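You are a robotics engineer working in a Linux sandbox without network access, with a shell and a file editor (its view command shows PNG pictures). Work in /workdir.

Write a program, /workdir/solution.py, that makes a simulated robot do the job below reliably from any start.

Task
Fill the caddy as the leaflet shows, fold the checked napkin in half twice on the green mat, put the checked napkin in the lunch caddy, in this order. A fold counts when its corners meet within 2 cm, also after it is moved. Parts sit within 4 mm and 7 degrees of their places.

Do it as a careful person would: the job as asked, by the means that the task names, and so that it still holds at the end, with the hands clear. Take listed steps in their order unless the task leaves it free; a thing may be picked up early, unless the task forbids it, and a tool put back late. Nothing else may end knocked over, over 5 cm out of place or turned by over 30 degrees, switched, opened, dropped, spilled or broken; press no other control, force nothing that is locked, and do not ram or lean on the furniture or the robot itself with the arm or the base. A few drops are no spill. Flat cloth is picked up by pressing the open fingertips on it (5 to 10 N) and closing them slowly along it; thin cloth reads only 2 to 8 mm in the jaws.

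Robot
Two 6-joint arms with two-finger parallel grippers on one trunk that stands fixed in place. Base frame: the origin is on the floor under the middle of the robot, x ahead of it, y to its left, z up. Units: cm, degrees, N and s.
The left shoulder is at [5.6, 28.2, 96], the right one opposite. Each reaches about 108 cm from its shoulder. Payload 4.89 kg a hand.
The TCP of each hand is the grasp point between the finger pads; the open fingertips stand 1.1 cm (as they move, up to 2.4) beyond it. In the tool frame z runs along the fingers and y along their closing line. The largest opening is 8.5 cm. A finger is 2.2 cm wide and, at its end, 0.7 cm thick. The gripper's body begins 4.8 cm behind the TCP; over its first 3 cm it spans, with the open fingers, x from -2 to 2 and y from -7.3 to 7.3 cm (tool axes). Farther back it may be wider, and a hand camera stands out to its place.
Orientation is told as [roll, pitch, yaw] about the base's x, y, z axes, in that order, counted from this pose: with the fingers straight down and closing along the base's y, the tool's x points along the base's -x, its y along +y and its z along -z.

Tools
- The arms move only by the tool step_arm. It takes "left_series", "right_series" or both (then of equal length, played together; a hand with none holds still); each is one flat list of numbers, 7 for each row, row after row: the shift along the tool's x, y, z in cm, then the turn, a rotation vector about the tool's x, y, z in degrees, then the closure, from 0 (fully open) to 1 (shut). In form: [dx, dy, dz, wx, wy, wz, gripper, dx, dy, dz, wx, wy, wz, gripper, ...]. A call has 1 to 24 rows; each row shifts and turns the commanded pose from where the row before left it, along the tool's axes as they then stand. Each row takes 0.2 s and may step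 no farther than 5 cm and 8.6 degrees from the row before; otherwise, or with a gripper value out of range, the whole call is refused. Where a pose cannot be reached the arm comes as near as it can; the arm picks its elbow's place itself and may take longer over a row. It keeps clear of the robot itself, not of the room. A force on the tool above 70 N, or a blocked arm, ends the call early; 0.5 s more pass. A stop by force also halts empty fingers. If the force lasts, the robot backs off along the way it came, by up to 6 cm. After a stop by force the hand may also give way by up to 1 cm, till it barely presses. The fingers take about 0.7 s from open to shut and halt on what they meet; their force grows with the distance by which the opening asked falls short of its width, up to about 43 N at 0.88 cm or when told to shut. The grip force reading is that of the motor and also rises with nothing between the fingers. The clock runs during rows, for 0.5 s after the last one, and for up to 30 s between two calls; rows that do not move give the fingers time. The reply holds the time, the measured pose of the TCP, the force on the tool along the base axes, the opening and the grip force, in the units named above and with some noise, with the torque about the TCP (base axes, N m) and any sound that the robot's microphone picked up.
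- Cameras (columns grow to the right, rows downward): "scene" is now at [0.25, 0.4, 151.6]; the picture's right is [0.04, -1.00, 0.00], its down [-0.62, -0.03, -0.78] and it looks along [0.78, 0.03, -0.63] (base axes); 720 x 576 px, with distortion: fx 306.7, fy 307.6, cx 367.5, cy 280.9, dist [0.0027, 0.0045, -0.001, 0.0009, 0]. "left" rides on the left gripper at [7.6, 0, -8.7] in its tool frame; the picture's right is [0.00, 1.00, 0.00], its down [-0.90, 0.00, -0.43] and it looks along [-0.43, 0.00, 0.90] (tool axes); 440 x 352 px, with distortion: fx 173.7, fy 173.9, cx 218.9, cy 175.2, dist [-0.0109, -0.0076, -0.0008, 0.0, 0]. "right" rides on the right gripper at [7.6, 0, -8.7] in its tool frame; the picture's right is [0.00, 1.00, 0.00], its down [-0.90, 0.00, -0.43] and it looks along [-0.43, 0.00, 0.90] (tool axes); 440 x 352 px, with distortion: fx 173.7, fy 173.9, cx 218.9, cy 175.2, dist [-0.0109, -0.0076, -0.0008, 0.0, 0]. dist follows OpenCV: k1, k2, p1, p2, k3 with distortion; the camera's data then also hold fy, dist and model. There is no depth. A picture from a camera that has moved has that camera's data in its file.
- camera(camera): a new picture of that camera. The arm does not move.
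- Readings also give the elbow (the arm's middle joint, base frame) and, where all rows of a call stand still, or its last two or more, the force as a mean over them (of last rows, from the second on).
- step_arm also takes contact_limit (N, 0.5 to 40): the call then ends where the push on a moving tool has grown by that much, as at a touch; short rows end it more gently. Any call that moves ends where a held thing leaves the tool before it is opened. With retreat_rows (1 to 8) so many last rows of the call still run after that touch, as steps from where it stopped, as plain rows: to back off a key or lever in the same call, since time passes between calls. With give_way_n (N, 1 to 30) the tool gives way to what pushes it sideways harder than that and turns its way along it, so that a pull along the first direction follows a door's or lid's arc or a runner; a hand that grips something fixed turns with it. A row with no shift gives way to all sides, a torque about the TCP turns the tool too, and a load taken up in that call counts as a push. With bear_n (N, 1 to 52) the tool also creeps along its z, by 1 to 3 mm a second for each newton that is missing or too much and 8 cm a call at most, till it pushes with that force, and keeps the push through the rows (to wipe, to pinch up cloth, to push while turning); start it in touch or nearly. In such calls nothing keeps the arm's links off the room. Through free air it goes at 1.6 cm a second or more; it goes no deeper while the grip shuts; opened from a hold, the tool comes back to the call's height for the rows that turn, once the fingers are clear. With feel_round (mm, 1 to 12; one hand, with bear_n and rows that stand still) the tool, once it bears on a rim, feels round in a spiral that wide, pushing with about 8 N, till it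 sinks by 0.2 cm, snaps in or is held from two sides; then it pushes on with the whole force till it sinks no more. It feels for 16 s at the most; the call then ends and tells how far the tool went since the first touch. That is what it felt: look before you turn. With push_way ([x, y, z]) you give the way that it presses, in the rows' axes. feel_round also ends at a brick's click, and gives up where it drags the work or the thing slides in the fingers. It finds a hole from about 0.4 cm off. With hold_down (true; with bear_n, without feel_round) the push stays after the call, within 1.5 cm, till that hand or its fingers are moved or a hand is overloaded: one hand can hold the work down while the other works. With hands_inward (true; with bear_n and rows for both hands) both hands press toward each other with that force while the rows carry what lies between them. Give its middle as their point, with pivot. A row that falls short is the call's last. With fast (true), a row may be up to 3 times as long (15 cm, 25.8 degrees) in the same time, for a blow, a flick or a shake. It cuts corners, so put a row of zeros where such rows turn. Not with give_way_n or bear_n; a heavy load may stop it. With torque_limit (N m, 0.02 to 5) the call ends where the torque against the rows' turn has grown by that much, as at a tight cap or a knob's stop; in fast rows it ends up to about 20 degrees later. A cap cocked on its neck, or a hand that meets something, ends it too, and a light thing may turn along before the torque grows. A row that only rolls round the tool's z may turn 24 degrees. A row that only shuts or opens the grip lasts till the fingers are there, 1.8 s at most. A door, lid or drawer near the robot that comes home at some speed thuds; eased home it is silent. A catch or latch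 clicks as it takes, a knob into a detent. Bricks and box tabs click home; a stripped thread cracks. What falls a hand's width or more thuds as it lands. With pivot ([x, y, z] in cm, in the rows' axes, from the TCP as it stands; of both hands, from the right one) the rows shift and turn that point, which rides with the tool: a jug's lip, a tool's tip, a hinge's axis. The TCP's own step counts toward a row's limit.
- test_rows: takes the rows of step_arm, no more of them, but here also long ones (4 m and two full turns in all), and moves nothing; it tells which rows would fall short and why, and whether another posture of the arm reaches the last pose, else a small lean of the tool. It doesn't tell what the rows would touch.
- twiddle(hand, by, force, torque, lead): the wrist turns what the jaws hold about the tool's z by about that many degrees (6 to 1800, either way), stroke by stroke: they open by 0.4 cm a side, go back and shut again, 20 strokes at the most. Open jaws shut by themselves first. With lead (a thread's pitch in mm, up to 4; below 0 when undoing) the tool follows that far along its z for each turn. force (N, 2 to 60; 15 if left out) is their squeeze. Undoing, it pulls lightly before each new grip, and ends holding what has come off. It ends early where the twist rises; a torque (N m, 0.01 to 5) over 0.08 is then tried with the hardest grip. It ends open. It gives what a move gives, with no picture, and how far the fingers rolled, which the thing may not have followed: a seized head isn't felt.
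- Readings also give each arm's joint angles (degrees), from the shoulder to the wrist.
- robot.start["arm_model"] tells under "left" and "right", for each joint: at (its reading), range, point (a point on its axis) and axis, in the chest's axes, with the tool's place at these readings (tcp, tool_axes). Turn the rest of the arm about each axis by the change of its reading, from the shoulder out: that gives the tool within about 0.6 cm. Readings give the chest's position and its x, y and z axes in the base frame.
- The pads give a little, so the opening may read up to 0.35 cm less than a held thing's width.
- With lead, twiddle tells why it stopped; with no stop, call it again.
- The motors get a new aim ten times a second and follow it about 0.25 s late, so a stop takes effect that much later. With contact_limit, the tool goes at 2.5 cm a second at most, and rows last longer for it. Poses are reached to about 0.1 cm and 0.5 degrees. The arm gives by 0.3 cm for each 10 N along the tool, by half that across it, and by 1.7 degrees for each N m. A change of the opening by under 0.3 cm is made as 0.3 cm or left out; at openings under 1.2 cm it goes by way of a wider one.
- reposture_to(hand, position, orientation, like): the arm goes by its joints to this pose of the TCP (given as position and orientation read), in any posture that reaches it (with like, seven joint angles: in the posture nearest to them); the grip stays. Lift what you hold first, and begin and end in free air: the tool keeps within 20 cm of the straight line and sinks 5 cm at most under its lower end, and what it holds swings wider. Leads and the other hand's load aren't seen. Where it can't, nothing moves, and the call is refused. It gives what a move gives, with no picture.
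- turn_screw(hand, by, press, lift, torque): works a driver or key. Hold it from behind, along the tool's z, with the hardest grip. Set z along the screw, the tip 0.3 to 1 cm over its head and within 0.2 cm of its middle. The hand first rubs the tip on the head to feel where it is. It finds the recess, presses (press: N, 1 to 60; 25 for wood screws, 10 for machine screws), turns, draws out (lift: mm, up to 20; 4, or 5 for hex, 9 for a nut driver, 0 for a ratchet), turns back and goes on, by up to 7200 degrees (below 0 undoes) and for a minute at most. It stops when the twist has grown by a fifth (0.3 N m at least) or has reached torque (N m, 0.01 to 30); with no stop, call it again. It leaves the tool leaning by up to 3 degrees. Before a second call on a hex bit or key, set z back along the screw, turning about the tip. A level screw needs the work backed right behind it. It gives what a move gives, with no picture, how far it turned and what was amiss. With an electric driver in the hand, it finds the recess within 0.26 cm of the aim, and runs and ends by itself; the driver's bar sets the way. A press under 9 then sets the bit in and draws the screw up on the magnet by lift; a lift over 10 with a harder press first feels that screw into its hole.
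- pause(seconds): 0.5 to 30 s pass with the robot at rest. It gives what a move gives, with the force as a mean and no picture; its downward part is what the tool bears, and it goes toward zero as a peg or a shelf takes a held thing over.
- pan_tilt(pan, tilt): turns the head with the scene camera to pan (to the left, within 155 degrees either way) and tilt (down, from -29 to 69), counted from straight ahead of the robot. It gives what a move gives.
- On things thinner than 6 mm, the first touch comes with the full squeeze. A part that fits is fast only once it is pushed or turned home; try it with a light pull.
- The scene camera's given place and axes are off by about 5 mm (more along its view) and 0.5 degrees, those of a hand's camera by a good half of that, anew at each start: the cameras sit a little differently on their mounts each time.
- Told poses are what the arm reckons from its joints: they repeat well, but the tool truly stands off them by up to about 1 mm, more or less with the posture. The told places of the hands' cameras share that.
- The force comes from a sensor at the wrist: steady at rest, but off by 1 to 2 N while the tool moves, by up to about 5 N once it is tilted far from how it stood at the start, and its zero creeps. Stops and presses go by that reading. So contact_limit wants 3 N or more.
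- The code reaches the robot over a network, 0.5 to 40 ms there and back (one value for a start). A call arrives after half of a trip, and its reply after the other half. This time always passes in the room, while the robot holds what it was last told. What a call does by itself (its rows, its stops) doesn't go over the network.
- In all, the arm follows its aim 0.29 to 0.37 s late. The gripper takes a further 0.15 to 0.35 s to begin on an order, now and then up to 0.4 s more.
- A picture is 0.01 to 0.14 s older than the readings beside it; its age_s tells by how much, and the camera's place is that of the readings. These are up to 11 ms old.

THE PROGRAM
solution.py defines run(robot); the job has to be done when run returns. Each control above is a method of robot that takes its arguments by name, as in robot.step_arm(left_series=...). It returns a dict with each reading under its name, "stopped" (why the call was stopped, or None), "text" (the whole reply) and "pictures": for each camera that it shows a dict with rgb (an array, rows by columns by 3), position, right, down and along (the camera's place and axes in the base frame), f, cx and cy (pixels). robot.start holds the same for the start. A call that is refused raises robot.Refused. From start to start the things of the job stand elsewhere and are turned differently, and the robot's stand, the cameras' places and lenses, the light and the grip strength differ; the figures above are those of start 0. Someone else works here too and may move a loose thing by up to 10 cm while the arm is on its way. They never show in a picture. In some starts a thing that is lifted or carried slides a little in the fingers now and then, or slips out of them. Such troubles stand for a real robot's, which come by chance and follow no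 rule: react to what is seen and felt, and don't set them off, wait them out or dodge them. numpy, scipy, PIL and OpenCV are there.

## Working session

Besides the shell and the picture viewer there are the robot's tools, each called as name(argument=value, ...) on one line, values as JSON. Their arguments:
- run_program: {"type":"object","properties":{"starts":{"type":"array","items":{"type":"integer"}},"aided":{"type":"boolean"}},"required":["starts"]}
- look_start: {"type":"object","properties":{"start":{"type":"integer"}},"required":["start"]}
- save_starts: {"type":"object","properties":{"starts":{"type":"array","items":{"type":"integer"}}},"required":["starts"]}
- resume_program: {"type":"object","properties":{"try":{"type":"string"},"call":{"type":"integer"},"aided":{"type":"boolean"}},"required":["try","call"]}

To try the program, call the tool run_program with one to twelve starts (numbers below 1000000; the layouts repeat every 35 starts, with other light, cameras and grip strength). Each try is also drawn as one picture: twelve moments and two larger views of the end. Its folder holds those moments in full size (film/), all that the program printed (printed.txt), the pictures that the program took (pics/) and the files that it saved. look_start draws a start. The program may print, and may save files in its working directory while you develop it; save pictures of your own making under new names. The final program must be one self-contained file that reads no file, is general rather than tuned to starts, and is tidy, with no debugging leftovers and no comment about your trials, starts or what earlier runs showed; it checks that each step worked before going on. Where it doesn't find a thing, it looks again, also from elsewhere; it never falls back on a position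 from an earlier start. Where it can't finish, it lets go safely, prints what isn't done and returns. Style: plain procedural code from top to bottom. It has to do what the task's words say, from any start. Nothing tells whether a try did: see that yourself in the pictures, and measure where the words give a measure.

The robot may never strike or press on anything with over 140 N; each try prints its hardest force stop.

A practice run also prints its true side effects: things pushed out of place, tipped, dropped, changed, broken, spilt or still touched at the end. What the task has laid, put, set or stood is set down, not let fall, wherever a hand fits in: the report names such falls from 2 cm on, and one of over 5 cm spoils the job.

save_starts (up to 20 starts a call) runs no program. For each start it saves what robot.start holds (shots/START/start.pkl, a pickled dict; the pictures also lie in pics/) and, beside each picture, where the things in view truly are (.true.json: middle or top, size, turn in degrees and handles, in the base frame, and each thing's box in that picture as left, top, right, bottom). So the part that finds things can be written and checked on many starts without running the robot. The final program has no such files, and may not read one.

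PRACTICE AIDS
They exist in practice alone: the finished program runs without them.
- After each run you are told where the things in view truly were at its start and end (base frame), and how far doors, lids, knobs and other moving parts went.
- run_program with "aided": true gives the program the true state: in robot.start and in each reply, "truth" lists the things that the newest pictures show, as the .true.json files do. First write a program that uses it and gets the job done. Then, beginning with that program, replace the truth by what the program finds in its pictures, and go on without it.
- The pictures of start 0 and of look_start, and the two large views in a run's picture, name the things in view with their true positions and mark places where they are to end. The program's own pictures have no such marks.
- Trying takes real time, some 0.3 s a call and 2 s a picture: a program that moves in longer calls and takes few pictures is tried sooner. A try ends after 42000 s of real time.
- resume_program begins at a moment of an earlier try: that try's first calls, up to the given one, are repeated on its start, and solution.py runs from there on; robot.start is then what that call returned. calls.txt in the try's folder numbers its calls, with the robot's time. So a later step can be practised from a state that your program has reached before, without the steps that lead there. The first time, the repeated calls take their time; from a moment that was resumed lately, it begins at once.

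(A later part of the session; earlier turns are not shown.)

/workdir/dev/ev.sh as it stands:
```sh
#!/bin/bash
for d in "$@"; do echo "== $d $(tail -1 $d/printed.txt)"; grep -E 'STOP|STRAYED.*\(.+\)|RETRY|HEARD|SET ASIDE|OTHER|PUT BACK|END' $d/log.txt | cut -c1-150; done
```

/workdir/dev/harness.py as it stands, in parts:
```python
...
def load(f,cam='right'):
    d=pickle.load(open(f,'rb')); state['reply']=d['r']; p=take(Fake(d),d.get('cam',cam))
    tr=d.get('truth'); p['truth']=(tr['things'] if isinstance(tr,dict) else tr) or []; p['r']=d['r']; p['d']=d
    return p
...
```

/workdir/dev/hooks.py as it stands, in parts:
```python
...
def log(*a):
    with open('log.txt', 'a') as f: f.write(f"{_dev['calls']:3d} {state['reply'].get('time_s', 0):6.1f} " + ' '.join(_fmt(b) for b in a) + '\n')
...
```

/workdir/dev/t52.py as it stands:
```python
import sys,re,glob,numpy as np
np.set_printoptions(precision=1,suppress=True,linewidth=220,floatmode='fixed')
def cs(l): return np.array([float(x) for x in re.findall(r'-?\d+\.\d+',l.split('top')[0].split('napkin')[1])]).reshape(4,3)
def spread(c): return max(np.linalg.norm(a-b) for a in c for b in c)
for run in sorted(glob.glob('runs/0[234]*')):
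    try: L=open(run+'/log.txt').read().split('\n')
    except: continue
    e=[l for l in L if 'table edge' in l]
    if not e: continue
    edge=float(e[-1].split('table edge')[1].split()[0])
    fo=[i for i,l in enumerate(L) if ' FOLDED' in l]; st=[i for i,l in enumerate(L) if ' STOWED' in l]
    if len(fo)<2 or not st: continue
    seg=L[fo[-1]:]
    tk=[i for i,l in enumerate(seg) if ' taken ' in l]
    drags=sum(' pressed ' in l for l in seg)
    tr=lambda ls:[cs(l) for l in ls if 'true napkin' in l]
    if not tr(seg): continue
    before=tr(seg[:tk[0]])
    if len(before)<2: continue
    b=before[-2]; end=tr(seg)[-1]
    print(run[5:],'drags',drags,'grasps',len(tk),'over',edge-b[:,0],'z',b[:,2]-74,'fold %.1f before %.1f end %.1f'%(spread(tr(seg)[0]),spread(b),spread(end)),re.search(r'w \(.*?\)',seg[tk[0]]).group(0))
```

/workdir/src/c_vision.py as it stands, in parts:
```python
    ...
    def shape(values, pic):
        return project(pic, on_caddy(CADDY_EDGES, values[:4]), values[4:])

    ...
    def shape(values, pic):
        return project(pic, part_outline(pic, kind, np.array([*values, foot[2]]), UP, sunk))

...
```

run_program(starts=[600,605,1039,609,610,611,612,613,614,615,616,617], aided=true)

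```text
start 600: the program ran to its end; ended at 570 s after 322 calls; force stops 0; side effects: none; picture: runs/042_start600/film.png
truly, at the start (base frame, cm): salt shaker middle [67.3, -1.9, 77.3], turned -87.0 degrees; pepper shaker middle [87.7, 0.2, 77.3], turned -71.0 degrees; dill shaker middle [81.9, 5.5, 77.3], turned -106.0 degrees; match safe middle [69.7, -43.7, 77.8], turned -83.0 degrees; oil bottle middle [81.5, -36.4, 78.8], turned -88.0 degrees; enamel cup middle [69.8, 7.2, 76.5], turned -75.0 degrees; enamel cup middle [79.2, -1.2, 76.5], turned -94.0 degrees; enamel cup middle [71.6, -35.8, 76.5], turned -107.0 degrees; enamel cup middle [81.6, -44.9, 76.5], turned -90.0 degrees; checked napkin middle [92.0, 23.9, 74.0], its own corners [[77.0, 38.8, 74.2], [77.0, 9.0, 74.0], [107.0, 8.9, 74.0], [107.0, 39.0, 74.0]], 100% lying open; green mat top [102.5, -6.5, 74.0], turned -90.0 degrees; lunch caddy top [74.2, -18.0, 74.6], turned -90.0 degrees; lunch caddy middle [80.5, -18.0, 76.0], turned -90.0 degrees; wing nut middle [94.0, 42.0, 76.9], turned -10.0 degrees; nylon washer middle [94.0, 47.0, 76.9], turned 180.0 degrees; crank handle middle [99.0, 41.9, 77.5], turned 180.0 degrees
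truly, at the end (base frame, cm): salt shaker middle [88.5, -9.9, 77.9], turned -121.0 degrees; pepper shaker middle [88.5, -15.3, 77.9], turned -83.0 degrees; dill shaker middle [88.5, -20.8, 77.9], turned -107.0 degrees; match safe middle [88.4, -26.1, 78.4], turned -82.0 degrees; oil bottle middle [94.7, -25.4, 79.4], turned -89.0 degrees; enamel cup middle [94.5, -10.6, 77.1], turned -86.0 degrees; enamel cup middle [94.6, -18.0, 81.2], turned -104.0 degrees; enamel cup middle [94.5, -10.7, 81.2], turned -143.0 degrees; enamel cup middle [94.6, -18.0, 77.1], turned -111.0 degrees; checked napkin middle [73.9, -17.7, 75.0], its own corners [[67.4, -10.9, 74.6], [67.2, -11.0, 74.7], [67.2, -10.3, 74.7], [67.5, -10.7, 74.6]], 25% lying open; green mat top [102.5, -6.5, 74.0], turned -90.0 degrees; lunch caddy top [74.2, -18.0, 74.6], turned -90.0 degrees; lunch caddy middle [80.5, -18.0, 76.0], turned -90.0 degrees; nylon washer middle [94.0, 47.0, 76.9], turned 180.0 degrees; wing nut middle [94.0, 42.0, 76.9], turned -10.0 degrees; axle spacer middle [94.0, 52.0, 76.7], turned 180.0 degrees
Done.

start 605: the program ran to its end; ended at 637 s after 341 calls; force stops 0; side effects: none; picture: runs/042_start605/film.png
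truly, at the start (base frame, cm): salt shaker middle [74.6, -3.3, 77.3], turned -85.0 degrees; pepper shaker middle [95.2, -2.3, 77.3], turned -64.0 degrees; dill shaker middle [86.7, 5.3, 77.3], turned -70.0 degrees; match safe middle [74.0, -43.5, 77.8], turned -85.0 degrees; oil bottle middle [83.3, -35.4, 78.8], turned -104.0 degrees; enamel cup middle [73.3, 6.7, 76.5], turned -83.0 degrees; enamel cup middle [83.0, -1.7, 76.5], turned -91.0 degrees; enamel cup middle [75.3, -34.5, 76.5], turned -98.0 degrees; enamel cup middle [87.2, -44.1, 76.5], turned -107.0 degrees; checked napkin middle [97.0, 23.9, 74.0], its own corners [[82.0, 38.8, 74.2], [82.0, 9.0, 74.0], [112.0, 8.9, 74.0], [112.0, 39.0, 74.0]], 100% lying open; green mat top [107.5, -6.5, 74.0], turned -90.0 degrees; lunch caddy top [79.2, -18.0, 74.6], turned -90.0 degrees
truly, at the end (base frame, cm): salt shaker middle [93.5, -10.0, 77.9], turned -135.0 degrees; pepper shaker middle [93.5, -15.3, 77.9], turned -59.0 degrees; dill shaker middle [93.3, -20.7, 77.9], turned -71.0 degrees; match safe middle [93.4, -26.2, 78.4], turned -86.0 degrees; oil bottle middle [99.6, -25.4, 79.4], turned -104.0 degrees; enamel cup middle [99.5, -10.6, 77.1], turned -54.0 degrees; enamel cup middle [99.5, -18.0, 81.2], turned -106.0 degrees; enamel cup middle [99.5, -10.6, 81.2], turned -25.0 degrees; enamel cup middle [99.5, -18.0, 77.1], turned -142.0 degrees; checked napkin middle [78.5, -17.3, 75.0], its own corners [[71.4, -10.7, 74.7], [72.4, -10.8, 75.1], [72.6, -10.2, 75.3], [71.4, -10.4, 74.6]], 25% lying open; green mat top [107.5, -6.5, 74.0], turned -90.0 degrees; lunch caddy top [79.2, -18.0, 74.6], turned -90.0 degrees; lunch caddy middle [85.5, -18.0, 76.0], turned -90.0 degrees; nylon washer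 middle [99.0, 47.0, 76.9], turned 180.0 degrees; wing nut middle [99.0, 42.0, 76.9], turned -10.0 degrees; axle spacer middle [99.0, 52.0, 76.7], turned 180.0 degrees
Done.

start 1039: the program ran to its end; ended at 840 s after 450 calls; force stops 0; side effects: none; picture: runs/042_start1039/film.png
truly, at the start (base frame, cm): salt shaker middle [74.7, 0.2, 77.3], turned -90.0 degrees; pepper shaker middle [93.6, -1.2, 77.3], turned -89.0 degrees; dill shaker middle [82.0, 5.9, 77.3], turned -95.0 degrees; match safe middle [76.0, -45.0, 77.8], turned -90.0 degrees; oil bottle middle [89.0, -36.6, 78.8], turned -61.0 degrees; enamel cup middle [74.3, 10.4, 76.5], turned -73.0 degrees; enamel cup middle [83.1, -0.7, 76.5], turned -103.0 degrees; enamel cup middle [74.6, -38.0, 76.5], turned -90.0 degrees; enamel cup middle [82.7, -43.5, 76.5], turned -90.0 degrees; checked napkin middle [97.0, 23.9, 74.0], its own corners [[82.0, 38.8, 74.2], [82.0, 9.0, 74.0], [112.0, 8.9, 74.0], [112.0, 39.0, 74.0]], 100% lying open; green mat top [107.5, -6.5, 74.0], turned -90.0 degrees; lunch caddy top [79.2, -18.0, 74.6], turned -90.0 degrees
truly, at the end (base frame, cm): salt shaker middle [93.5, -9.9, 77.9], turned -101.0 degrees; pepper shaker middle [93.5, -15.3, 77.9], turned -99.0 degrees; dill shaker middle [93.5, -20.7, 77.9], turned -95.0 degrees; match safe middle [93.5, -26.1, 78.4], turned -90.0 degrees; oil bottle middle [99.5, -25.4, 79.4], turned -62.0 degrees; enamel cup middle [99.5, -10.7, 77.1], turned -72.0 degrees; enamel cup middle [99.5, -10.6, 81.2], turned 167.0 degrees; enamel cup middle [99.5, -18.0, 81.2], turned -165.0 degrees; enamel cup middle [99.5, -18.0, 77.1], turned -90.0 degrees; checked napkin middle [78.2, -17.2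, 75.1], its own corners [[71.6, -10.9, 74.6], [72.9, -10.1, 74.8], [73.4, -9.6, 74.9], [71.6, -10.8, 74.6]], 24% lying open; green mat top [107.5, -6.5, 74.0], turned -90.0 degrees; lunch caddy top [79.2, -18.0, 74.6], turned -90.0 degrees; lunch caddy middle [85.5, -18.0, 76.0], turned -90.0 degrees; nylon washer middle [99.0, 47.0, 76.9], turned 180.0 degrees; wing nut middle [99.0, 42.0, 76.9], turned -10.0 degrees; axle spacer middle [99.0, 52.0, 76.7], turned 180.0 degrees
Done.

start 609: the program ran to its end; ended at 537 s after 290 calls; force stops 0; side effects: none; picture: runs/042_start609/film.png
truly, at the start (base frame, cm): salt shaker middle [69.0, -4.9, 77.3], turned -114.0 degrees; pepper shaker middle [86.3, -4.9, 77.3], turned -77.0 degrees; dill shaker middle [76.9, 0.8, 77.3], turned -116.0 degrees; match safe middle [68.8, -48.9, 77.8], turned -92.0 degrees; oil bottle middle [79.4, -38.5, 78.8], turned -80.0 degrees; enamel cup middle [68.1, 4.5, 76.5], turned -75.0 degrees; enamel cup middle [76.8, -7.3, 76.5], turned -92.0 degrees; enamel cup middle [69.9, -40.5, 76.5], turned -72.0 degrees; enamel cup middle [79.0, -48.0, 76.5], turned -105.0 degrees; checked napkin middle [92.0, 19.0, 74.0], its own corners [[77.0, 33.9, 74.2], [77.0, 4.0, 74.0], [107.0, 4.0, 74.0], [107.0, 34.0, 74.0]], 100% lying open; green mat top [102.5, -11.5, 74.0], turned -90.0 degrees; lunch caddy top [74.2, -23.0, 74.6], turned -90.0 degrees; wing nut middle [94.0, 37.0, 76.9], turned -10.0 degrees; lunch caddy middle [80.5, -23.0, 76.0], turned -90.0 degrees; nylon washer middle [94.0, 42.0, 76.9], turned 180.0 degrees; crank handle middle [99.0, 37.0, 77.5], turned -180.0 degrees
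truly, at the end (base frame, cm): salt shaker middle [88.5, -14.9, 77.9], turned -114.0 degrees; pepper shaker middle [88.5, -20.2, 77.9], turned -76.0 degrees; dill shaker middle [88.6, -25.6, 77.9], turned -115.0 degrees; match safe middle [88.5, -31.1, 78.4], turned -92.0 degrees; oil bottle middle [94.6, -30.3, 79.4], turned -118.0 degrees; enamel cup middle [94.5, -15.6, 77.1], turned -66.0 degrees; enamel cup middle [94.6, -22.9, 81.2], turned -145.0 degrees; enamel cup middle [94.6, -15.6, 81.2], turned -110.0 degrees; enamel cup middle [94.4, -22.9, 77.1], turned -120.0 degrees; checked napkin middle [73.9, -22.9, 74.9], its own corners [[67.6, -16.4, 74.6], [67.2, -15.9, 74.7], [67.4, -15.2, 75.4], [67.7, -16.0, 74.6]], 26% lying open; green mat top [102.5, -11.5, 74.0], turned -90.0 degrees; lunch caddy top [74.2, -23.0, 74.6], turned -90.0 degrees; lunch caddy middle [80.5, -23.0, 76.0], turned -90.0 degrees; nylon washer middle [94.0, 42.0, 76.9], turned 180.0 degrees; wing nut middle [94.0, 37.0, 76.9], turned -10.0 degrees; axle spacer middle [94.0, 47.0, 76.7], turned -180.0 degrees
Done.

start 610: the program ran to its end; ended at 602 s after 331 calls; force stops 0; side effects: none; picture: runs/042_start610/film.png
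truly, at the start (base frame, cm): salt shaker middle [70.2, 4.3, 77.3], turned -80.0 degrees; pepper shaker middle [88.2, 2.9, 77.3], turned -86.0 degrees; dill shaker middle [79.2, 11.2, 77.3], turned -102.0 degrees; match safe middle [72.4, -39.8, 77.8], turned -88.0 degrees; oil bottle middle [79.4, -31.8, 78.8], turned -82.0 degrees; enamel cup middle [68.0, 13.0, 76.5], turned -86.0 degrees; enamel cup middle [81.7, 3.2, 76.5], turned -100.0 degrees; enamel cup middle [67.3, -31.7, 76.5], turned -92.0 degrees; enamel cup middle [80.0, -38.9, 76.5], turned -88.0 degrees; checked napkin middle [92.0, 28.9, 74.0], its own corners [[77.0, 43.8, 74.2], [77.0, 14.0, 74.0], [107.0, 13.9, 74.0], [107.0, 44.0, 74.0]], 100% lying open; green mat top [102.5, -1.5, 74.0], turned -90.0 degrees; lunch caddy top [74.2, -13.0, 74.6], turned -90.0 degrees; lunch caddy middle [80.5, -13.0, 76.0], turned -90.0 degrees; wing nut middle [94.0, 47.0, 76.9], turned -10.0 degrees; nylon washer middle [94.0, 52.0, 76.9], turned 180.0 degrees; crank handle middle [99.0, 46.9, 77.5], turned 180.0 degrees
truly, at the end (base frame, cm): salt shaker middle [88.6, -4.9, 77.9], turned -78.0 degrees; pepper shaker middle [88.5, -10.2, 77.9], turned -106.0 degrees; dill shaker middle [88.4, -15.7, 77.9], turned -102.0 degrees; match safe middle [88.5, -21.1, 78.4], turned -88.0 degrees; oil bottle middle [94.6, -20.4, 79.4], turned -82.0 degrees; enamel cup middle [94.5, -13.0, 77.1], turned -95.0 degrees; enamel cup middle [94.6, -13.1, 81.2], turned -100.0 degrees; enamel cup middle [94.5, -5.6, 77.1], turned -92.0 degrees; enamel cup middle [94.4, -5.6, 81.2], turned -117.0 degrees; checked napkin middle [73.3, -12.3, 74.9], its own corners [[67.8, -5.5, 75.0], [66.8, -5.4, 74.8], [66.8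, -5.0, 75.3], [67.6, -5.4, 74.6]], 24% lying open; green mat top [102.5, -1.5, 74.0], turned -90.0 degrees; lunch caddy top [74.2, -13.0, 74.6], turned -90.0 degrees; lunch caddy middle [80.5, -13.0, 76.0], turned -90.0 degrees; nylon washer middle [94.0, 52.0, 76.9], turned 180.0 degrees; wing nut middle [94.0, 47.0, 76.9], turned -10.0 degrees; axle spacer middle [94.0, 57.0, 76.7], turned 180.0 degrees
Done.

start 611: the program ran to its end; ended at 562 s after 316 calls; force stops 0; side effects: none; picture: runs/042_start611/film.png
truly, at the start (base frame, cm): salt shaker middle [70.7, 6.2, 77.3], turned -82.0 degrees; pepper shaker middle [87.1, 3.3, 77.3], turned -82.0 degrees; dill shaker middle [79.9, 10.9, 77.3], turned -80.0 degrees; match safe middle [70.5, -39.0, 77.8], turned -79.0 degrees; oil bottle middle [82.1, -32.3, 78.8], turned -64.0 degrees; enamel cup middle [72.0, 12.9, 76.5], turned -90.0 degrees; enamel cup middle [80.1, 3.9, 76.5], turned -97.0 degrees; enamel cup middle [70.4, -32.2, 76.5], turned -97.0 degrees; enamel cup middle [81.5, -39.6, 76.5], turned -102.0 degrees; checked napkin middle [92.0, 28.9, 74.0], its own corners [[77.0, 43.8, 74.2], [77.0, 14.0, 74.0], [107.0, 13.9, 74.0], [107.0, 44.0, 74.0]], 100% lying open; green mat top [102.5, -1.5, 74.0], turned -90.0 degrees; lunch caddy top [74.2, -13.0, 74.6], turned -90.0 degrees; lunch caddy middle [80.5, -13.0, 76.0], turned -90.0 degrees; wing nut middle [94.0, 47.0, 76.9], turned -10.0 degrees; crank handle middle [99.0, 46.9, 77.5], turned 180.0 degrees; nylon washer middle [94.0, 52.0, 76.9], turned 180.0 degrees
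truly, at the end (base frame, cm): salt shaker middle [88.5, -4.9, 77.9], turned -84.0 degrees; pepper shaker middle [88.5, -10.3, 77.9], turned -112.0 degrees; dill shaker middle [88.5, -15.6, 77.9], turned -79.0 degrees; match safe middle [88.5, -21.0, 78.4], turned -79.0 degrees; oil bottle middle [94.6, -20.4, 79.4], turned -64.0 degrees; enamel cup middle [94.5, -13.0, 77.1], turned -136.0 degrees; enamel cup middle [94.6, -13.0, 81.2], turned -97.0 degrees; enamel cup middle [94.5, -5.6, 81.2], turned -37.0 degrees; enamel cup middle [94.5, -5.7, 77.1], turned -136.0 degrees; checked napkin middle [73.2, -12.7, 75.0], its own corners [[67.6, -5.5, 74.7], [66.8, -5.6, 74.6], [66.9, -5.0, 75.2], [66.8, -5.4, 74.6]], 25% lying open; green mat top [102.5, -1.5, 74.0], turned -90.0 degrees; lunch caddy top [74.2, -13.0, 74.6], turned -90.0 degrees; lunch caddy middle [80.5, -13.0, 76.0], turned -90.0 degrees; nylon washer middle [94.0, 52.0, 76.9], turned 180.0 degrees; wing nut middle [94.0, 47.0, 76.9], turned -10.0 degrees; axle spacer middle [94.0, 57.0, 76.7], turned 180.0 degrees
Done.

start 612: the program ran to its end; ended at 597 s after 327 calls; force stops 0; side effects: none; picture: runs/042_start612/film.png
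truly, at the start (base frame, cm): salt shaker middle [68.6, 5.3, 77.3], turned -114.0 degrees; pepper shaker middle [86.5, 5.6, 77.3], turned -57.0 degrees; dill shaker middle [79.2, 10.6, 77.3], turned -84.0 degrees; match safe middle [68.6, -38.0, 77.8], turned -109.0 degrees; oil bottle middle [81.3, -28.5, 78.8], turned -98.0 degrees; enamel cup middle [71.2, 13.7, 76.5], turned -104.0 degrees; enamel cup middle [78.6, 3.7, 76.5], turned -78.0 degrees; enamel cup middle [73.2, -30.9, 76.5], turned -76.0 degrees; enamel cup middle [82.8, -39.0, 76.5], turned -77.0 degrees; checked napkin middle [97.3, 26.6, 74.0], its own corners [[81.3, 40.4, 74.2], [83.4, 10.6, 74.0], [113.4, 12.8, 74.0], [111.2, 42.7, 74.0]], 100% lying open; green mat top [102.5, -1.5, 74.0], turned -90.0 degrees; lunch caddy top [74.2, -13.0, 74.6], turned -90.0 degrees; lunch caddy middle [80.5, -13.0, 76.0], turned -90.0 degrees
truly, at the end (base frame, cm): salt shaker middle [88.6, -4.9, 77.9], turned -110.0 degrees; pepper shaker middle [88.6, -10.2, 77.9], turned -57.0 degrees; dill shaker middle [88.3, -15.7, 77.9], turned -84.0 degrees; match safe middle [88.5, -21.0, 78.4], turned -109.0 degrees; oil bottle middle [94.5, -20.4, 79.4], turned -137.0 degrees; enamel cup middle [94.5, -13.0, 77.1], turned -116.0 degrees; enamel cup middle [94.5, -13.0, 81.2], turned -88.0 degrees; enamel cup middle [94.5, -5.7, 77.1], turned -87.0 degrees; enamel cup middle [94.6, -5.7, 81.2], turned -46.0 degrees; checked napkin middle [73.5, -12.3, 74.9], its own corners [[67.6, -5.5, 74.8], [67.0, -5.3, 75.0], [67.0, -5.1, 75.0], [67.7, -5.3, 74.7]], 25% lying open; green mat top [102.5, -1.5, 74.0], turned -90.0 degrees; lunch caddy top [74.2, -13.0, 74.6], turned -90.0 degrees; lunch caddy middle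 [80.5, -13.0, 76.0], turned -90.0 degrees; nylon washer middle [94.0, 52.0, 76.9], turned 180.0 degrees; wing nut middle [94.0, 47.0, 76.9], turned -10.0 degrees; axle spacer middle [94.0, 57.0, 76.7], turned 180.0 degrees
Done.

start 613: the program ran to its end; ended at 552 s after 304 calls; force stops 0; side effects: none; picture: runs/042_start613/film.png
truly, at the start (base frame, cm): salt shaker middle [71.9, 12.3, 77.3], turned -94.0 degrees; pepper shaker middle [89.0, 14.5, 77.3], turned -106.0 degrees; dill shaker middle [77.3, 21.7, 77.3], turned -84.0 degrees; match safe middle [72.6, -30.0, 77.8], turned -91.0 degrees; oil bottle middle [78.8, -20.1, 78.8], turned -65.0 degrees; enamel cup middle [68.0, 21.3, 76.5], turned -88.0 degrees; enamel cup middle [79.2, 13.8, 76.5], turned -84.0 degrees; enamel cup middle [71.0, -19.5, 76.5], turned -84.0 degrees; enamel cup middle [80.6, -29.0, 76.5], turned -68.0 degrees; checked napkin middle [92.0, 38.9, 74.0], its own corners [[77.0, 53.8, 74.2], [77.0, 24.0, 74.0], [107.0, 23.9, 74.0], [107.0, 54.0, 74.0]], 100% lying open; green mat top [102.5, 8.5, 74.0], turned -90.0 degrees; lunch caddy top [74.2, -3.0, 74.6], turned -90.0 degrees; wing nut middle [94.0, 57.0, 76.9], turned -10.0 degrees
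truly, at the end (base frame, cm): salt shaker middle [88.5, 5.1, 77.9], turned -154.0 degrees; pepper shaker middle [88.4, -0.4, 77.9], turned -112.0 degrees; dill shaker middle [88.4, -5.7, 77.9], turned -84.0 degrees; match safe middle [88.4, -11.1, 78.4], turned -91.0 degrees; oil bottle middle [94.5, -10.4, 79.4], turned -65.0 degrees; enamel cup middle [94.5, 4.3, 77.1], turned -77.0 degrees; enamel cup middle [94.6, 4.3, 81.2], turned -113.0 degrees; enamel cup middle [94.5, -3.0, 81.2], turned -94.0 degrees; enamel cup middle [94.5, -3.0, 77.1], turned -92.0 degrees; checked napkin middle [73.4, -2.4, 75.0], its own corners [[67.9, 4.1, 74.9], [67.5, 4.6, 75.0], [67.6, 5.0, 75.2], [67.6, 4.5, 74.9]], 24% lying open; green mat top [102.5, 8.5, 74.0], turned -90.0 degrees; lunch caddy top [74.2, -3.0, 74.6], turned -90.0 degrees; lunch caddy middle [80.5, -3.0, 76.0], turned -90.0 degrees; nylon washer middle [94.0, 62.0, 76.9], turned 180.0 degrees; wing nut middle [94.0, 57.0, 76.9], turned -10.0 degrees; axle spacer middle [94.0, 67.0, 76.7], turned 180.0 degrees
Done.

start 614: the program ran to its end; ended at 519 s after 291 calls; force stops 0; side effects: none; picture: runs/042_start614/film.png
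truly, at the start (base frame, cm): salt shaker middle [72.1, 3.1, 77.3], turned -113.0 degrees; pepper shaker middle [90.9, 6.3, 77.3], turned -103.0 degrees; dill shaker middle [79.6, 11.3, 77.3], turned -95.0 degrees; match safe middle [69.0, -37.5, 77.8], turned -89.0 degrees; oil bottle middle [80.7, -31.0, 78.8], turned -86.0 degrees; enamel cup middle [71.4, 11.3, 76.5], turned -104.0 degrees; enamel cup middle [80.2, 3.5, 76.5], turned -83.0 degrees; enamel cup middle [69.5, -30.4, 76.5], turned -91.0 degrees; enamel cup middle [77.3, -39.0, 76.5], turned -95.0 degrees; checked napkin middle [92.0, 28.9, 74.0], its own corners [[77.0, 43.8, 74.2], [77.0, 14.0, 74.0], [107.0, 13.9, 74.0], [107.0, 44.0, 74.0]], 100% lying open; green mat top [102.5, -1.5, 74.0], turned -90.0 degrees; lunch caddy top [74.2, -13.0, 74.6], turned -90.0 degrees; lunch caddy middle [80.5, -13.0, 76.0], turned -90.0 degrees
truly, at the end (base frame, cm): salt shaker middle [88.5, -4.9, 77.9], turned -147.0 degrees; pepper shaker middle [88.5, -10.3, 77.9], turned -104.0 degrees; dill shaker middle [88.4, -15.7, 77.9], turned -94.0 degrees; match safe middle [88.5, -21.1, 78.4], turned -89.0 degrees; oil bottle middle [94.4, -20.5, 79.4], turned -84.0 degrees; enamel cup middle [94.6, -13.0, 77.1], turned -79.0 degrees; enamel cup middle [94.6, -13.0, 81.2], turned -88.0 degrees; enamel cup middle [94.6, -5.7, 81.2], turned -31.0 degrees; enamel cup middle [94.5, -5.6, 77.1], turned -95.0 degrees; checked napkin middle [73.9, -12.4, 75.0], its own corners [[66.8, -5.8, 74.7], [67.9, -6.3, 74.8], [68.1, -5.4, 74.8], [66.8, -5.5, 74.6]], 25% lying open; green mat top [102.5, -1.5, 74.0], turned -90.0 degrees; lunch caddy top [74.2, -13.0, 74.6], turned -90.0 degrees; lunch caddy middle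 [80.5, -13.0, 76.0], turned -90.0 degrees; nylon washer middle [94.0, 52.0, 76.9], turned 180.0 degrees; wing nut middle [94.0, 47.0, 76.9], turned -10.0 degrees; axle spacer middle [94.0, 57.0, 76.7], turned 180.0 degrees
Done.

start 615: the program ran to its end; ended at 545 s after 290 calls; force stops 0; side effects: none; picture: runs/042_start615/film.png
truly, at the start (base frame, cm): salt shaker middle [69.0, 5.2, 77.3], turned -91.0 degrees; pepper shaker middle [85.0, 4.0, 77.3], turned -82.0 degrees; dill shaker middle [77.3, 10.5, 77.3], turned -68.0 degrees; match safe middle [72.0, -39.0, 77.8], turned -98.0 degrees; oil bottle middle [81.1, -31.1, 78.8], turned -72.0 degrees; enamel cup middle [67.6, 12.9, 76.5], turned -112.0 degrees; enamel cup middle [77.2, 3.6, 76.5], turned -85.0 degrees; enamel cup middle [69.5, -32.6, 76.5], turned -88.0 degrees; enamel cup middle [81.2, -39.6, 76.5], turned -81.0 degrees; checked napkin middle [97.7, 26.5, 74.0], its own corners [[81.9, 40.6, 74.2], [83.5, 10.8, 74.0], [113.5, 12.4, 74.0], [111.9, 42.3, 74.0]], 100% lying open; green mat top [102.5, -1.5, 74.0], turned -90.0 degrees; lunch caddy top [74.2, -13.0, 74.6], turned -90.0 degrees; lunch caddy middle [80.5, -13.0, 76.0], turned -90.0 degrees; wing nut middle [94.0, 47.0, 76.9], turned -10.0 degrees
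truly, at the end (base frame, cm): salt shaker middle [88.5, -4.9, 77.9], turned -90.0 degrees; pepper shaker middle [88.5, -10.3, 77.9], turned -83.0 degrees; dill shaker middle [88.5, -15.7, 77.9], turned -69.0 degrees; match safe middle [88.5, -21.1, 78.4], turned -98.0 degrees; oil bottle middle [94.5, -20.4, 79.4], turned -71.0 degrees; enamel cup middle [94.5, -13.1, 77.1], turned -81.0 degrees; enamel cup middle [94.5, -13.0, 81.2], turned -79.0 degrees; enamel cup middle [94.4, -5.7, 81.2], turned -47.0 degrees; enamel cup middle [94.5, -5.6, 77.1], turned -102.0 degrees; checked napkin middle [73.4, -12.4, 75.0], its own corners [[68.1, -5.9, 74.9], [67.3, -5.7, 75.3], [67.7, -4.7, 75.3], [68.2, -5.6, 74.8]], 23% lying open; green mat top [102.5, -1.5, 74.0], turned -90.0 degrees; lunch caddy top [74.2, -13.0, 74.6], turned -90.0 degrees; lunch caddy middle [80.5, -13.0, 76.0], turned -90.0 degrees; nylon washer middle [94.0, 52.0, 76.9], turned 180.0 degrees; wing nut middle [94.0, 47.0, 76.9], turned -10.0 degrees; axle spacer middle [94.0, 57.0, 76.7], turned 180.0 degrees
Done.

start 616: the program ran to its end; ended at 539 s after 293 calls; force stops 0; side effects: none; picture: runs/042_start616/film.png
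truly, at the start (base frame, cm): salt shaker middle [65.7, 3.4, 77.3], turned -80.0 degrees; pepper shaker middle [88.5, 4.8, 77.3], turned -79.0 degrees; dill shaker middle [77.3, 11.8, 77.3], turned -94.0 degrees; match safe middle [71.0, -40.0, 77.8], turned -90.0 degrees; oil bottle middle [81.3, -30.5, 78.8], turned -117.0 degrees; enamel cup middle [69.0, 13.9, 76.5], turned -95.0 degrees; enamel cup middle [77.8, 3.6, 76.5], turned -86.0 degrees; enamel cup middle [68.3, -33.0, 76.5], turned -116.0 degrees; enamel cup middle [80.8, -38.3, 76.5], turned -75.0 degrees; checked napkin middle [92.0, 28.9, 74.0], its own corners [[77.0, 43.8, 74.2], [77.0, 14.0, 74.0], [107.0, 13.9, 74.0], [107.0, 44.0, 74.0]], 100% lying open; green mat top [102.5, -1.5, 74.0], turned -90.0 degrees; lunch caddy top [74.2, -13.0, 74.6], turned -90.0 degrees; wing nut middle [94.0, 47.0, 76.9], turned -10.0 degrees; nylon washer middle [94.0, 52.0, 76.9], turned 180.0 degrees; crank handle middle [99.0, 46.9, 77.5], turned 180.0 degrees; lunch caddy middle [80.5, -13.0, 76.0], turned -90.0 degrees
truly, at the end (base frame, cm): salt shaker middle [88.5, -4.9, 77.9], turned -79.0 degrees; pepper shaker middle [88.5, -10.3, 77.9], turned -80.0 degrees; dill shaker middle [88.4, -15.6, 77.9], turned -94.0 degrees; match safe middle [88.4, -21.1, 78.4], turned -90.0 degrees; oil bottle middle [94.3, -20.4, 79.4], turned -117.0 degrees; enamel cup middle [94.5, -5.7, 77.1], turned -94.0 degrees; enamel cup middle [94.5, -13.1, 81.2], turned -101.0 degrees; enamel cup middle [94.5, -13.0, 77.1], turned -91.0 degrees; enamel cup middle [94.4, -5.6, 81.2], turned -101.0 degrees; checked napkin middle [73.8, -12.6, 75.1], its own corners [[67.8, -6.1, 74.7], [67.1, -5.9, 74.7], [67.1,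 -5.0, 74.9], [67.8, -5.8, 74.6]], 25% lying open; green mat top [102.5, -1.5, 74.0], turned -90.0 degrees; lunch caddy top [74.2, -13.0, 74.6], turned -90.0 degrees; lunch caddy middle [80.5, -13.0, 76.0], turned -90.0 degrees; nylon washer middle [94.0, 52.0, 76.9], turned 180.0 degrees; wing nut middle [94.0, 47.0, 76.9], turned -10.0 degrees; axle spacer middle [94.0, 57.0, 76.7], turned 180.0 degrees
Done.

start 617: the program ran to its end; ended at 558 s after 308 calls; force stops 0; side effects: none; picture: runs/042_start617/film.png
truly, at the start (base frame, cm): salt shaker middle [70.2, 9.0, 77.3], turned -87.0 degrees; pepper shaker middle [91.0, 8.1, 77.3], turned -67.0 degrees; dill shaker middle [78.2, 16.5, 77.3], turned -81.0 degrees; match safe middle [72.1, -34.9, 77.8], turned -68.0 degrees; oil bottle middle [78.9, -24.9, 78.8], turned -104.0 degrees; enamel cup middle [70.4, 20.7, 76.5], turned -99.0 degrees; enamel cup middle [80.2, 9.1, 76.5], turned -90.0 degrees; enamel cup middle [69.7, -26.6, 76.5], turned -86.0 degrees; enamel cup middle [81.9, -33.4, 76.5], turned -81.0 degrees; checked napkin middle [92.0, 33.9, 74.0], its own corners [[77.0, 48.8, 74.2], [77.0, 19.0, 74.0], [107.0, 18.9, 74.0], [107.0, 49.0, 74.0]], 100% lying open; green mat top [102.5, 3.5, 74.0], turned -90.0 degrees; lunch caddy top [74.2, -8.0, 74.6], turned -90.0 degrees; lunch caddy middle [80.5, -8.0, 76.0], turned -90.0 degrees; wing nut middle [94.0, 52.0, 76.9], turned -10.0 degrees; nylon washer middle [94.0, 57.0, 76.9], turned 180.0 degrees
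truly, at the end (base frame, cm): salt shaker middle [88.5, 0.1, 77.9], turned -88.0 degrees; pepper shaker middle [88.4, -5.4, 77.9], turned -57.0 degrees; dill shaker middle [88.5, -10.6, 77.9], turned -78.0 degrees; match safe middle [88.4, -16.0, 78.4], turned -68.0 degrees; oil bottle middle [94.5, -15.4, 79.4], turned -103.0 degrees; enamel cup middle [94.4, -0.6, 77.1], turned -95.0 degrees; enamel cup middle [94.5, -8.0, 81.2], turned -96.0 degrees; enamel cup middle [94.6, -8.1, 77.1], turned -74.0 degrees; enamel cup middle [94.4, -0.7, 81.2], turned -116.0 degrees; checked napkin middle [73.3, -7.2, 75.1], its own corners [[66.8, -0.9, 74.7], [66.5, -0.5, 75.0], [66.8, 0.1, 75.6], [66.9, -0.6, 74.6]], 25% lying open; green mat top [102.5, 3.5, 74.0], turned -90.0 degrees; lunch caddy top [74.2, -8.0, 74.6], turned -90.0 degrees; lunch caddy middle [80.5, -8.0, 76.0], turned -90.0 degrees; nylon washer middle [94.0, 57.0, 76.9], turned 180.0 degrees; wing nut middle [94.0, 52.0, 76.9], turned -10.0 degrees; axle spacer middle [94.0, 62.0, 76.7], turned 180.0 degrees
Done.
```

```bash
cd /workdir; dev/ev.sh runs/042_* | grep -v END; python dev/t52.py | grep '^042'; python dev/t32.py runs/042_*
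```

```text
== runs/042_start1039 Done.
 22   36.9 RETRY cup
 70  133.6 STOP stopped in row 6 (right hand): the held thing left the tool; the commanded pose is now the measured one
 71  133.6 RETRY cup
116  215.7 RETRY cup
144  274.7 RETRY cup
191  361.2 STOP stopped in row 5 (right hand): the held thing left the tool; the commanded pose is now the measured one
192  361.2 RETRY salt
218  411.9 RETRY salt
251  482.7 RETRY salt
== runs/042_start600 Done.
131  240.9 STOP stopped in row 12 (right hand): the held thing left the tool; the commanded pose is now the measured one
132  240.9 RETRY pepper
== runs/042_start605 Done.
 29   55.5 STOP stopped in row 6 (right hand): the held thing left the tool; the commanded pose is now the measured one
 30   55.5 RETRY cup
132  256.0 STOP stopped in row 4 (right hand): the held thing left the tool; the commanded pose is now the measured one
133  256.0 RETRY salt
== runs/042_start609 Done.
== runs/042_start610 Done.
 37   69.0 RETRY cup
== runs/042_start611 Done.
== runs/042_start612 Done.
 22   38.0 RETRY cup
299  547.6 STOP stopped in row 3 (left hand): the held thing left the tool; the commanded pose is now the measured one
== runs/042_start613 Done.
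 22   36.3 RETRY cup
276  502.9 STOP stopped in row 3 (left hand): the held thing left the tool; the commanded pose is now the measured one
== runs/042_start614 Done.
222  403.5 STOP stopped in row 3 (left hand): the held thing left the tool; the commanded pose is now the measured one
== runs/042_start615 Done.
== runs/042_start616 Done.
== runs/042_start617 Done.
042_start1039 drags 1 grasps 1 over [2.4 1.6 1.4 2.3] z [-0.9 -0.3 -0.1 -0.8] fold 2.0 before 1.8 end 2.2 w (0.20 0.24)
042_start600 drags 1 grasps 1 over [1.4 2.0 1.8 1.3] z [-0.3  0.2  0.1 -0.3] fold 0.9 before 0.9 end 0.7 w (0.30 0.22)
042_start605 drags 1 grasps 1 over [2.5 1.8 1.8 2.4] z [-0.3  0.1  0.4 -0.7] fold 0.9 before 1.3 end 1.4 w (0.21 0.21)
042_start609 drags 1 grasps 1 over [1.5 2.1 2.0 1.5] z [-0.1 -0.1  0.0 -0.2] fold 1.2 before 1.2 end 1.5 w (0.20 0.20)
042_start610 drags 2 grasps 1 over [1.5 2.6 2.6 1.2] z [-0.6 -1.1 -1.0 -0.5] fold 1.6 before 1.5 end 1.2 w (0.20 0.20)
042_start611 drags 2 grasps 1 over [1.8 2.6 2.6 1.6] z [-0.1 -0.3 -0.2 -0.3] fold 1.1 before 1.0 end 1.0 w (0.29 0.24)
042_start612 drags 1 grasps 1 over [1.5 2.1 1.9 1.2] z [ 0.1  0.1  1.4 -0.1] fold 1.3 before 1.7 end 0.8 w (0.20 0.20)
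042_start613 drags 1 grasps 1 over [1.5 2.0 1.8 1.4] z [-0.2 -0.1  0.1 -0.2] fold 0.9 before 1.1 end 1.0 w (0.19 0.26)
042_start614 drags 1 grasps 1 over [2.0 1.2 0.8 2.0] z [-0.3  0.0  0.1 -0.4] fold 1.2 before 1.4 end 1.4 w (0.19 0.19)
042_start615 drags 1 grasps 1 over [1.4 2.1 1.9 1.1] z [-0.1  0.1  0.1 -0.1] fold 1.0 before 1.0 end 1.3 w (0.19 0.31)
042_start616 drags 1 grasps 1 over [1.1 1.9 2.0 1.1] z [ 0.0  0.0  0.2 -0.1] fold 1.4 before 1.4 end 1.3 w (0.21 0.21)
042_start617 drags 2 grasps 1 over [1.9 2.3 2.0 1.8] z [-0.4 -0.2 -0.1 -0.4] fold 0.8 before 1.0 end 1.3 w (0.36 0.29)
039 [-0.1 -0.3 -0.4  0.1] [-0.9 -0.7 -1.2 -0.9  0.0  0.3  0.3  0.5] [ 1.3  0.8  1.8  1.2  0.0 -0.1 -0.5 -0.5  2.2]
600 [-0.1 -0.2 -0.4  0.1] [ 0.5  0.1  0.5  0.0  0.2  0.4  0.2  0.5] [-0.2 -0.1 -0.3  0.4 -0.1 -0.2  0.0 -0.7  0.7]
605 [-0.3 -0.2 -0.5  0.1] [-0.7  0.1 -0.7  0.1  0.1  0.4  0.1  0.4] [ 1.0 -0.1  1.2  0.2  0.0 -0.3 -0.2 -0.6  1.4]
609 [-0.3 -0.4 -0.4  0.1] [ 0.6 -0.4  0.6 -0.4  0.0  0.6  0.0  0.6] [-0.4  0.5 -0.3  0.8 -0.1 -0.4 -0.2 -0.7  1.5]
610 [-0.2 -0.1 -0.3  0.2] [ 1.4 -0.1  1.5  0.0  0.2  0.3  0.1  0.2] [-1.0  0.1 -0.8  0.4  0.2 -0.1  0.0 -0.4  1.2]
611 [-0.3 -0.1 -0.3  0.2] [ 0.9  0.1  1.0  0.0  0.1  0.3  0.0  0.4] [-0.8 -0.1  0.1  0.4  0.8 -0.1 -0.1 -0.6  1.0]
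612 [-0.2 -0.1 -0.4  0.3] [ 0.7 -0.2  0.7 -0.1  0.2  0.4  0.2  0.3] [-0.6  0.2 -0.7  0.2 -0.1 -0.2  0.0 -0.2  0.8]
613 [-0.4 -0.4 -0.5  0.1] [ 0.5 -0.4  0.5 -0.2  0.1  0.6  0.1  0.4] [-0.4  0.5  0.0  0.5  0.3 -0.4 -0.1 -0.4  1.0]
614 [-0.3 -0.4 -0.7  0.1] [-0.8  0.3 -1.1 -0.1  0.0  0.4  0.3  0.8] [ 1.1 -0.5  1.3  0.1  0.0 -0.3 -0.2 -0.9  1.4]
615 [-0.2 -0.2 -0.4  0.2] [ 0.9 -0.2  0.7 -0.4  0.1  0.4  0.3  0.6] [-0.8  0.2 -0.5  0.9 -0.1 -0.3 -0.4 -1.0  1.3]
616 [-0.3 -0.3 -1.0  0.2] [ 0.9 -0.2  0.9 -0.7  0.0  0.4  0.0  0.9] [-0.7  0.2 -0.7  0.8  0.0 -0.3  0.0 -0.9  1.3]
617 [-0.2 -0.2 -0.3  0.3] [ 0.4 -0.4  0.3 -0.5  0.1  0.3  0.2  0.4] [-0.3  0.4 -0.1  0.7 -0.1 -0.3 -0.3 -0.6  1.3]
1down mean [-2.46 -0.29 -2.62  0.17] sd [ 0.10  0.08  0.12  0.10]
1fold mean [-0.24 -0.24 -0.47  0.17] sd [ 0.09  0.11  0.19  0.07]
2down mean [-1.95 -0.21 -1.87 -0.26  0.09  0.43  0.02  0.48] sd [ 0.71  0.28  0.79  0.30  0.10  0.17  0.04  0.18]
2fold mean [ 0.37 -0.17  0.31 -0.27  0.09  0.40  0.15  0.50] sd [ 0.72  0.27  0.82  0.30  0.08  0.10  0.11  0.19]
3taken mean [-0.27  0.27 -0.27  0.54 -0.12 -0.32 -0.11 -0.59  1.27] sd [ 0.60  0.26  0.68  0.28  0.08  0.11  0.10  0.22  0.31]
3stowed mean [-0.15  0.17  0.08  0.55  0.07 -0.25 -0.17 -0.63  1.26] sd [ 0.78  0.33  0.83  0.32  0.25  0.10  0.16  0.22  0.38]
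```

```bash
cd /workdir && cat > dev/t58.py <<'EOF'
import sys,re,glob,numpy as np
np.set_printoptions(precision=1,suppress=True,linewidth=220,floatmode='fixed',sign=' ')
def cs(l): return np.array([float(x) for x in re.findall(r'-?\d+\.\d+',l.split('top')[0].split('napkin')[1])]).reshape(4,3)
R=[]
for run in sorted(glob.glob('runs/03[3-7]*')+glob.glob('runs/04[1-9]*')):
    try: L=open(run+'/log.txt').read().split('\n')
    except: continue
    fo=[i for i,l in enumerate(L) if ' FOLDED' in l]
    if len(fo)!=2: continue
    seg=L[fo[0]+1:fo[1]+2]
    def after(tag):
        i=[i for i,l in enumerate(seg) if f' {tag} ' in l][-1]
        return [cs(l) for l in seg[i:] if 'true napkin' in l][0], seg[i]
    try: tk,_=after('taken')
    except: continue
    lo=np.argsort(-tk[:,0])[:2]; up=np.argsort(-tk[:,0])[2:]
    st={t:after(t) for t in ('lifted','over','down','open','FOLDED')}
    fc=[l for l in seg if 'far corner' in l]; meas=float(fc[-1].split('far corner')[1].split()[0])
    lean,bite=[float(x) for x in re.search(r'lean (-?\d+) bite ([\d.]+)',[l for l in seg if ' lean ' in l][-1]).groups()]
    low={t:st[t][0][lo,0].mean() for t in st}; upp={t:st[t][0][up,0].mean() for t in st}
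    w=[float(x) for x in re.search(r'w \((.*?)\)',after('taken')[1]).group(1).split()]
    tipx=float(re.findall(r'\[\s*([\d.]+)',st['down'][1])[-1])
    r=[tk[lo,0].mean()-low['lifted'],low['over']-low['lifted'],meas-low['over'],low['down']-low['over'],low['FOLDED']-low['down'],upp['down']-tipx,st['down'][0][up,2].mean()-74,upp['FOLDED']-meas,upp['FOLDED']-low['FOLDED'],bite,lean,low['over']-tk[up,0].mean(),st['over'][0][up,2].mean()-74]
    R.append(r); print(run[5:].ljust(14),np.array(r))
R=np.array(R); print('pull, creep1, measerr, creep2, creep3, up-tip, upz, up-meas, RESULT, bite, lean, x, overz'); np.set_printoptions(precision=2)
print(R.mean(0)); print(R.std(0)); print([round(np.corrcoef(R[:,k],R[:,8])[0,1],2) for k in range(R.shape[1])]);print([round(np.corrcoef(R[:,k],R[:,3])[0,1],2) for k in range(R.shape[1])])
EOF
python dev/t58.py
```

```text
033_start495   [  8.5   0.1   0.1   1.1   0.0   0.6   3.7   0.5  -0.5   2.1 -12.0  20.3   7.7]
033_start497   [  9.2   0.4   0.3   1.4   0.0   0.5   3.5   0.7  -0.4   2.0 -12.0  20.3   7.7]
033_start499   [  8.7  -0.2   0.1   0.8   0.0   0.4   3.3   0.2  -0.5   2.1 -12.0  20.2   7.4]
033_start500   [  8.6   0.2  -0.0   1.6  -0.1   0.5   3.3   0.8  -0.6   2.1 -12.0  20.4   7.5]
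033_start502   [  9.8   0.3   0.2   1.3   0.0   0.4   2.9   0.4  -0.7   2.1 -12.0  19.7   7.1]
033_start503   [  9.6   0.3   0.2   1.4   0.0   0.2   3.1   0.3  -1.0   1.8 -12.0  20.0   7.2]
033_start504   [  9.0  -0.3  -0.1   0.8  -0.1   0.4   3.3   0.8   0.1   1.8 -12.0  19.9   7.5]
033_start505   [  8.6   0.2  -0.1   2.1   0.1   0.6   3.9   1.3  -0.9   2.3 -12.0  20.5   7.9]
033_start506   [  9.2  -0.0   0.2   1.5   0.0   0.4   3.2   0.7  -0.7   1.8 -12.0  20.1   7.3]
033_start507   [  9.3   0.1   0.0   2.2  -0.0   0.4   3.5   1.0  -1.2   2.0 -12.0  20.0   7.7]
033_start509   [  9.1   0.5   0.0   0.2   0.0   0.4   3.2   0.6   0.4   1.9 -12.0  20.5   7.3]
033_start510   [  8.3  -0.5   0.2   0.6   0.1   0.5   3.5   0.7   0.2   2.0 -12.0  19.2   7.5]
034_start511   [  8.6   0.1   1.1   1.4  -0.0   0.5   3.5   0.0  -0.2   2.1 -12.0  20.5   7.7]
034_start513   [  8.9  -0.0   1.0   0.9   0.0   0.5   3.6  -0.7  -0.6   2.0 -12.0  20.0   7.7]
034_start517   [  9.4  -0.1   0.7   0.7   0.0   0.3   3.2  -0.1  -0.1   1.7 -12.0  19.8   7.3]
035_start518   [  9.5   0.2   0.0   2.0  -0.0   0.5   3.3   1.2  -0.7   1.9 -12.0  20.0   7.5]
035_start519   [  9.4   0.1  -0.0   1.0   0.0   0.3   3.2   1.0  -0.1   1.9 -12.0  20.1   7.2]
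035_start527   [  9.2   0.1   0.1   1.4   0.0   0.4   3.1   0.8  -0.5   1.8 -12.0  20.2   7.2]
035_start530   [  9.5   0.6   0.3   0.9  -0.0   0.4   3.4   1.4   0.8   1.7 -12.0  20.3   7.5]
035_start533   [  8.8  -0.1   0.1   1.3   0.0   0.4   3.5   1.3   0.1   1.9 -12.0  19.9   7.5]
035_start537   [  8.8   0.1   0.1   1.4   0.1   0.4   3.3   1.2  -0.3   2.0 -12.0  20.4   7.5]
035_start538   [  9.5   0.3   0.3   1.7  -0.1   0.4   3.2   1.2  -0.1   1.7 -12.0  20.0   7.4]
035_start541   [  9.8   0.2   0.2   1.0   0.0   0.3   3.2   1.4   0.6   1.6 -12.0  19.7   7.2]
035_start547   [  9.5   0.0   0.2   1.4   0.0   0.4   3.0   1.1  -0.0   1.8 -12.0  19.9   7.2]
035_start551   [  9.3   0.1   0.0   0.9  -0.1   0.5   3.2   1.1   0.2   1.9 -12.0  19.9   7.2]
037_start1024  [  9.0   0.5   0.0   0.5   0.0   0.4   3.3   0.9   0.4   2.0 -12.0  20.8   7.5]
037_start1054  [  9.4   0.7  -0.0   1.2   0.0   0.4   3.3   0.8  -0.5   2.0 -12.0  20.3   7.4]
041_start1039  [  7.5   0.3  -0.0   1.1   0.0   0.6   3.8   0.9  -0.3   2.5 -12.0  20.8   8.0]
041_start600   [  9.4   0.5  -0.1   1.5   0.0   0.4   3.2   1.5  -0.1   1.7 -12.0  20.4   7.3]
041_start602   [  9.4   0.5   0.0   1.0  -0.0   0.4   3.3   1.5   0.6   1.7 -12.0  20.4   7.5]
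041_start604   [  5.9   0.2   0.1   0.3   0.0   0.5   3.5   1.5   1.3   1.8 -12.0  18.9   7.6]
041_start607   [  9.5   0.4   0.1   0.7   0.0   0.4   3.4   1.4   0.8   1.9 -12.0  20.1   7.5]
042_start1039  [  8.6   0.2   0.0   2.7   0.0   0.5   3.8   1.6  -1.0   2.1 -12.0  20.3   7.7]
042_start600   [  9.6   0.2   0.1   1.0   0.0   0.4   3.3   1.4   0.5   1.7 -12.0  19.9   7.2]
042_start605   [  9.4   0.2  -0.1   1.6   0.0   0.4   3.2   1.1  -0.7   1.9 -12.0  20.1   7.2]
042_start609   [  9.8   0.2   0.2   0.9  -0.1   0.5   3.6   1.2   0.6   2.0 -12.0  19.5   7.8]
042_start610   [  9.0   0.2   0.2   0.4   0.0   0.5   3.5   1.8   1.5   1.7 -12.0  20.5   7.6]
042_start611   [  9.2   0.5   0.0   0.5  -0.1   0.4   3.6   1.3   1.0   2.0 -12.0  20.5   7.8]
042_start612   [  9.4   0.5   0.1   0.8   0.0   0.3   3.2   1.4   0.7   1.6 -12.0  20.5   7.2]
042_start613   [ 7.0  0.3  0.0  0.8 -0.0  0.5  3.8  1.2  0.5  2.3 -8.0 20.3  8.0]
042_start614   [  9.7   0.5  -0.0   2.0   0.0   0.4   3.2   1.1  -1.0   1.8 -12.0  19.7   7.2]
042_start615   [  8.0  -0.1   0.0   0.6  -0.0   0.5   3.6   1.3   0.8   1.9 -12.0  19.7   7.7]
042_start616   [  9.2   0.3   0.1   0.6   0.0   0.4   3.4   1.5   0.9   1.8 -12.0  20.3   7.6]
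042_start617   [  9.6   0.1   0.3   1.5   0.0   0.4   3.3   1.6   0.4   1.6 -12.0  19.7   7.2]
pull, creep1, measerr, creep2, creep3, up-tip, upz, up-meas, RESULT, bite, lean, x, overz
[  9.01   0.20   0.14   1.15  -0.01   0.42   3.38   1.00  -0.01   1.91 -11.91  20.10   7.48]
[ 0.75  0.25  0.25  0.54  0.04  0.07  0.22  0.51  0.67  0.20  0.60  0.38  0.23]
[np.float64(-0.19), np.float64(0.15), np.float64(-0.01), np.float64(-0.78), np.float64(-0.21), np.float64(-0.01), np.float64(0.11), np.float64(0.47), np.float64(1.0), np.float64(-0.36), np.float64(0.12), np.float64(-0.12), np.float64(0.11)]
[np.float64(0.23), np.float64(-0.01), np.float64(-0.09), np.float64(1.0), np.float64(0.07), np.float64(0.06), np.float64(0.03), np.float64(0.09), np.float64(-0.78), np.float64(0.14), np.float64(-0.1), np.float64(0.08), np.float64(-0.05)]
```

```bash
cd /workdir && for r in 1039 614 610 605; do echo $r $(grep -E ' lifted ' runs/042_start$r/log.txt | sed -n 2p | cut -c1-100) $(grep -E ' lean ' runs/042_start$r/log.txt | grep bite | sed -n 2p); done; n=$(grep -E ' lifted ' runs/042_start614/log.txt | sed -n 2p | awk '{print $1}'); sed -n "$((n-1)),$((n+6))p" runs/042_start614/calls.txt; python - <<'EOF'
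import pickle
d=pickle.load(open('/workdir/runs/042_start614/c017.pkl','rb')); print(d['state'].keys())
EOF
```

```text
1039 395 747.6 lifted w (0.16 0.16) ([61.3 14.7 86.8] [61.4 2.5 86.8]) 400 752.1 lean -12 bite 2.15
614 236 428.3 lifted w (0.15 0.15) ([56.2 19.2 87.3] [56.5 6.9 87.3]) 241 432.5 lean -12 bite 1.79
610 264 487.4 lifted w (0.15 0.15) ([56.3 19.8 87.2] [56.4 7.5 87.3]) 269 491.8 lean -12 bite 1.73
605 286 543.2 lifted w (0.15 0.15) ([61.2 14.5 87. ] [61.4 2.2 87. ]) 291 547.5 lean -12 bite 1.95
235 425.3 s step_arm
236 428.3 s step_arm
237 428.3 s camera
238 428.3 s camera
239 432.5 s step_arm
240 432.5 s camera
241 432.5 s camera
242 435.0 s step_arm
dict_keys(['width', 'mount', 'table', 'mat colour', 'caddy', 'seated', 'loose'])
```

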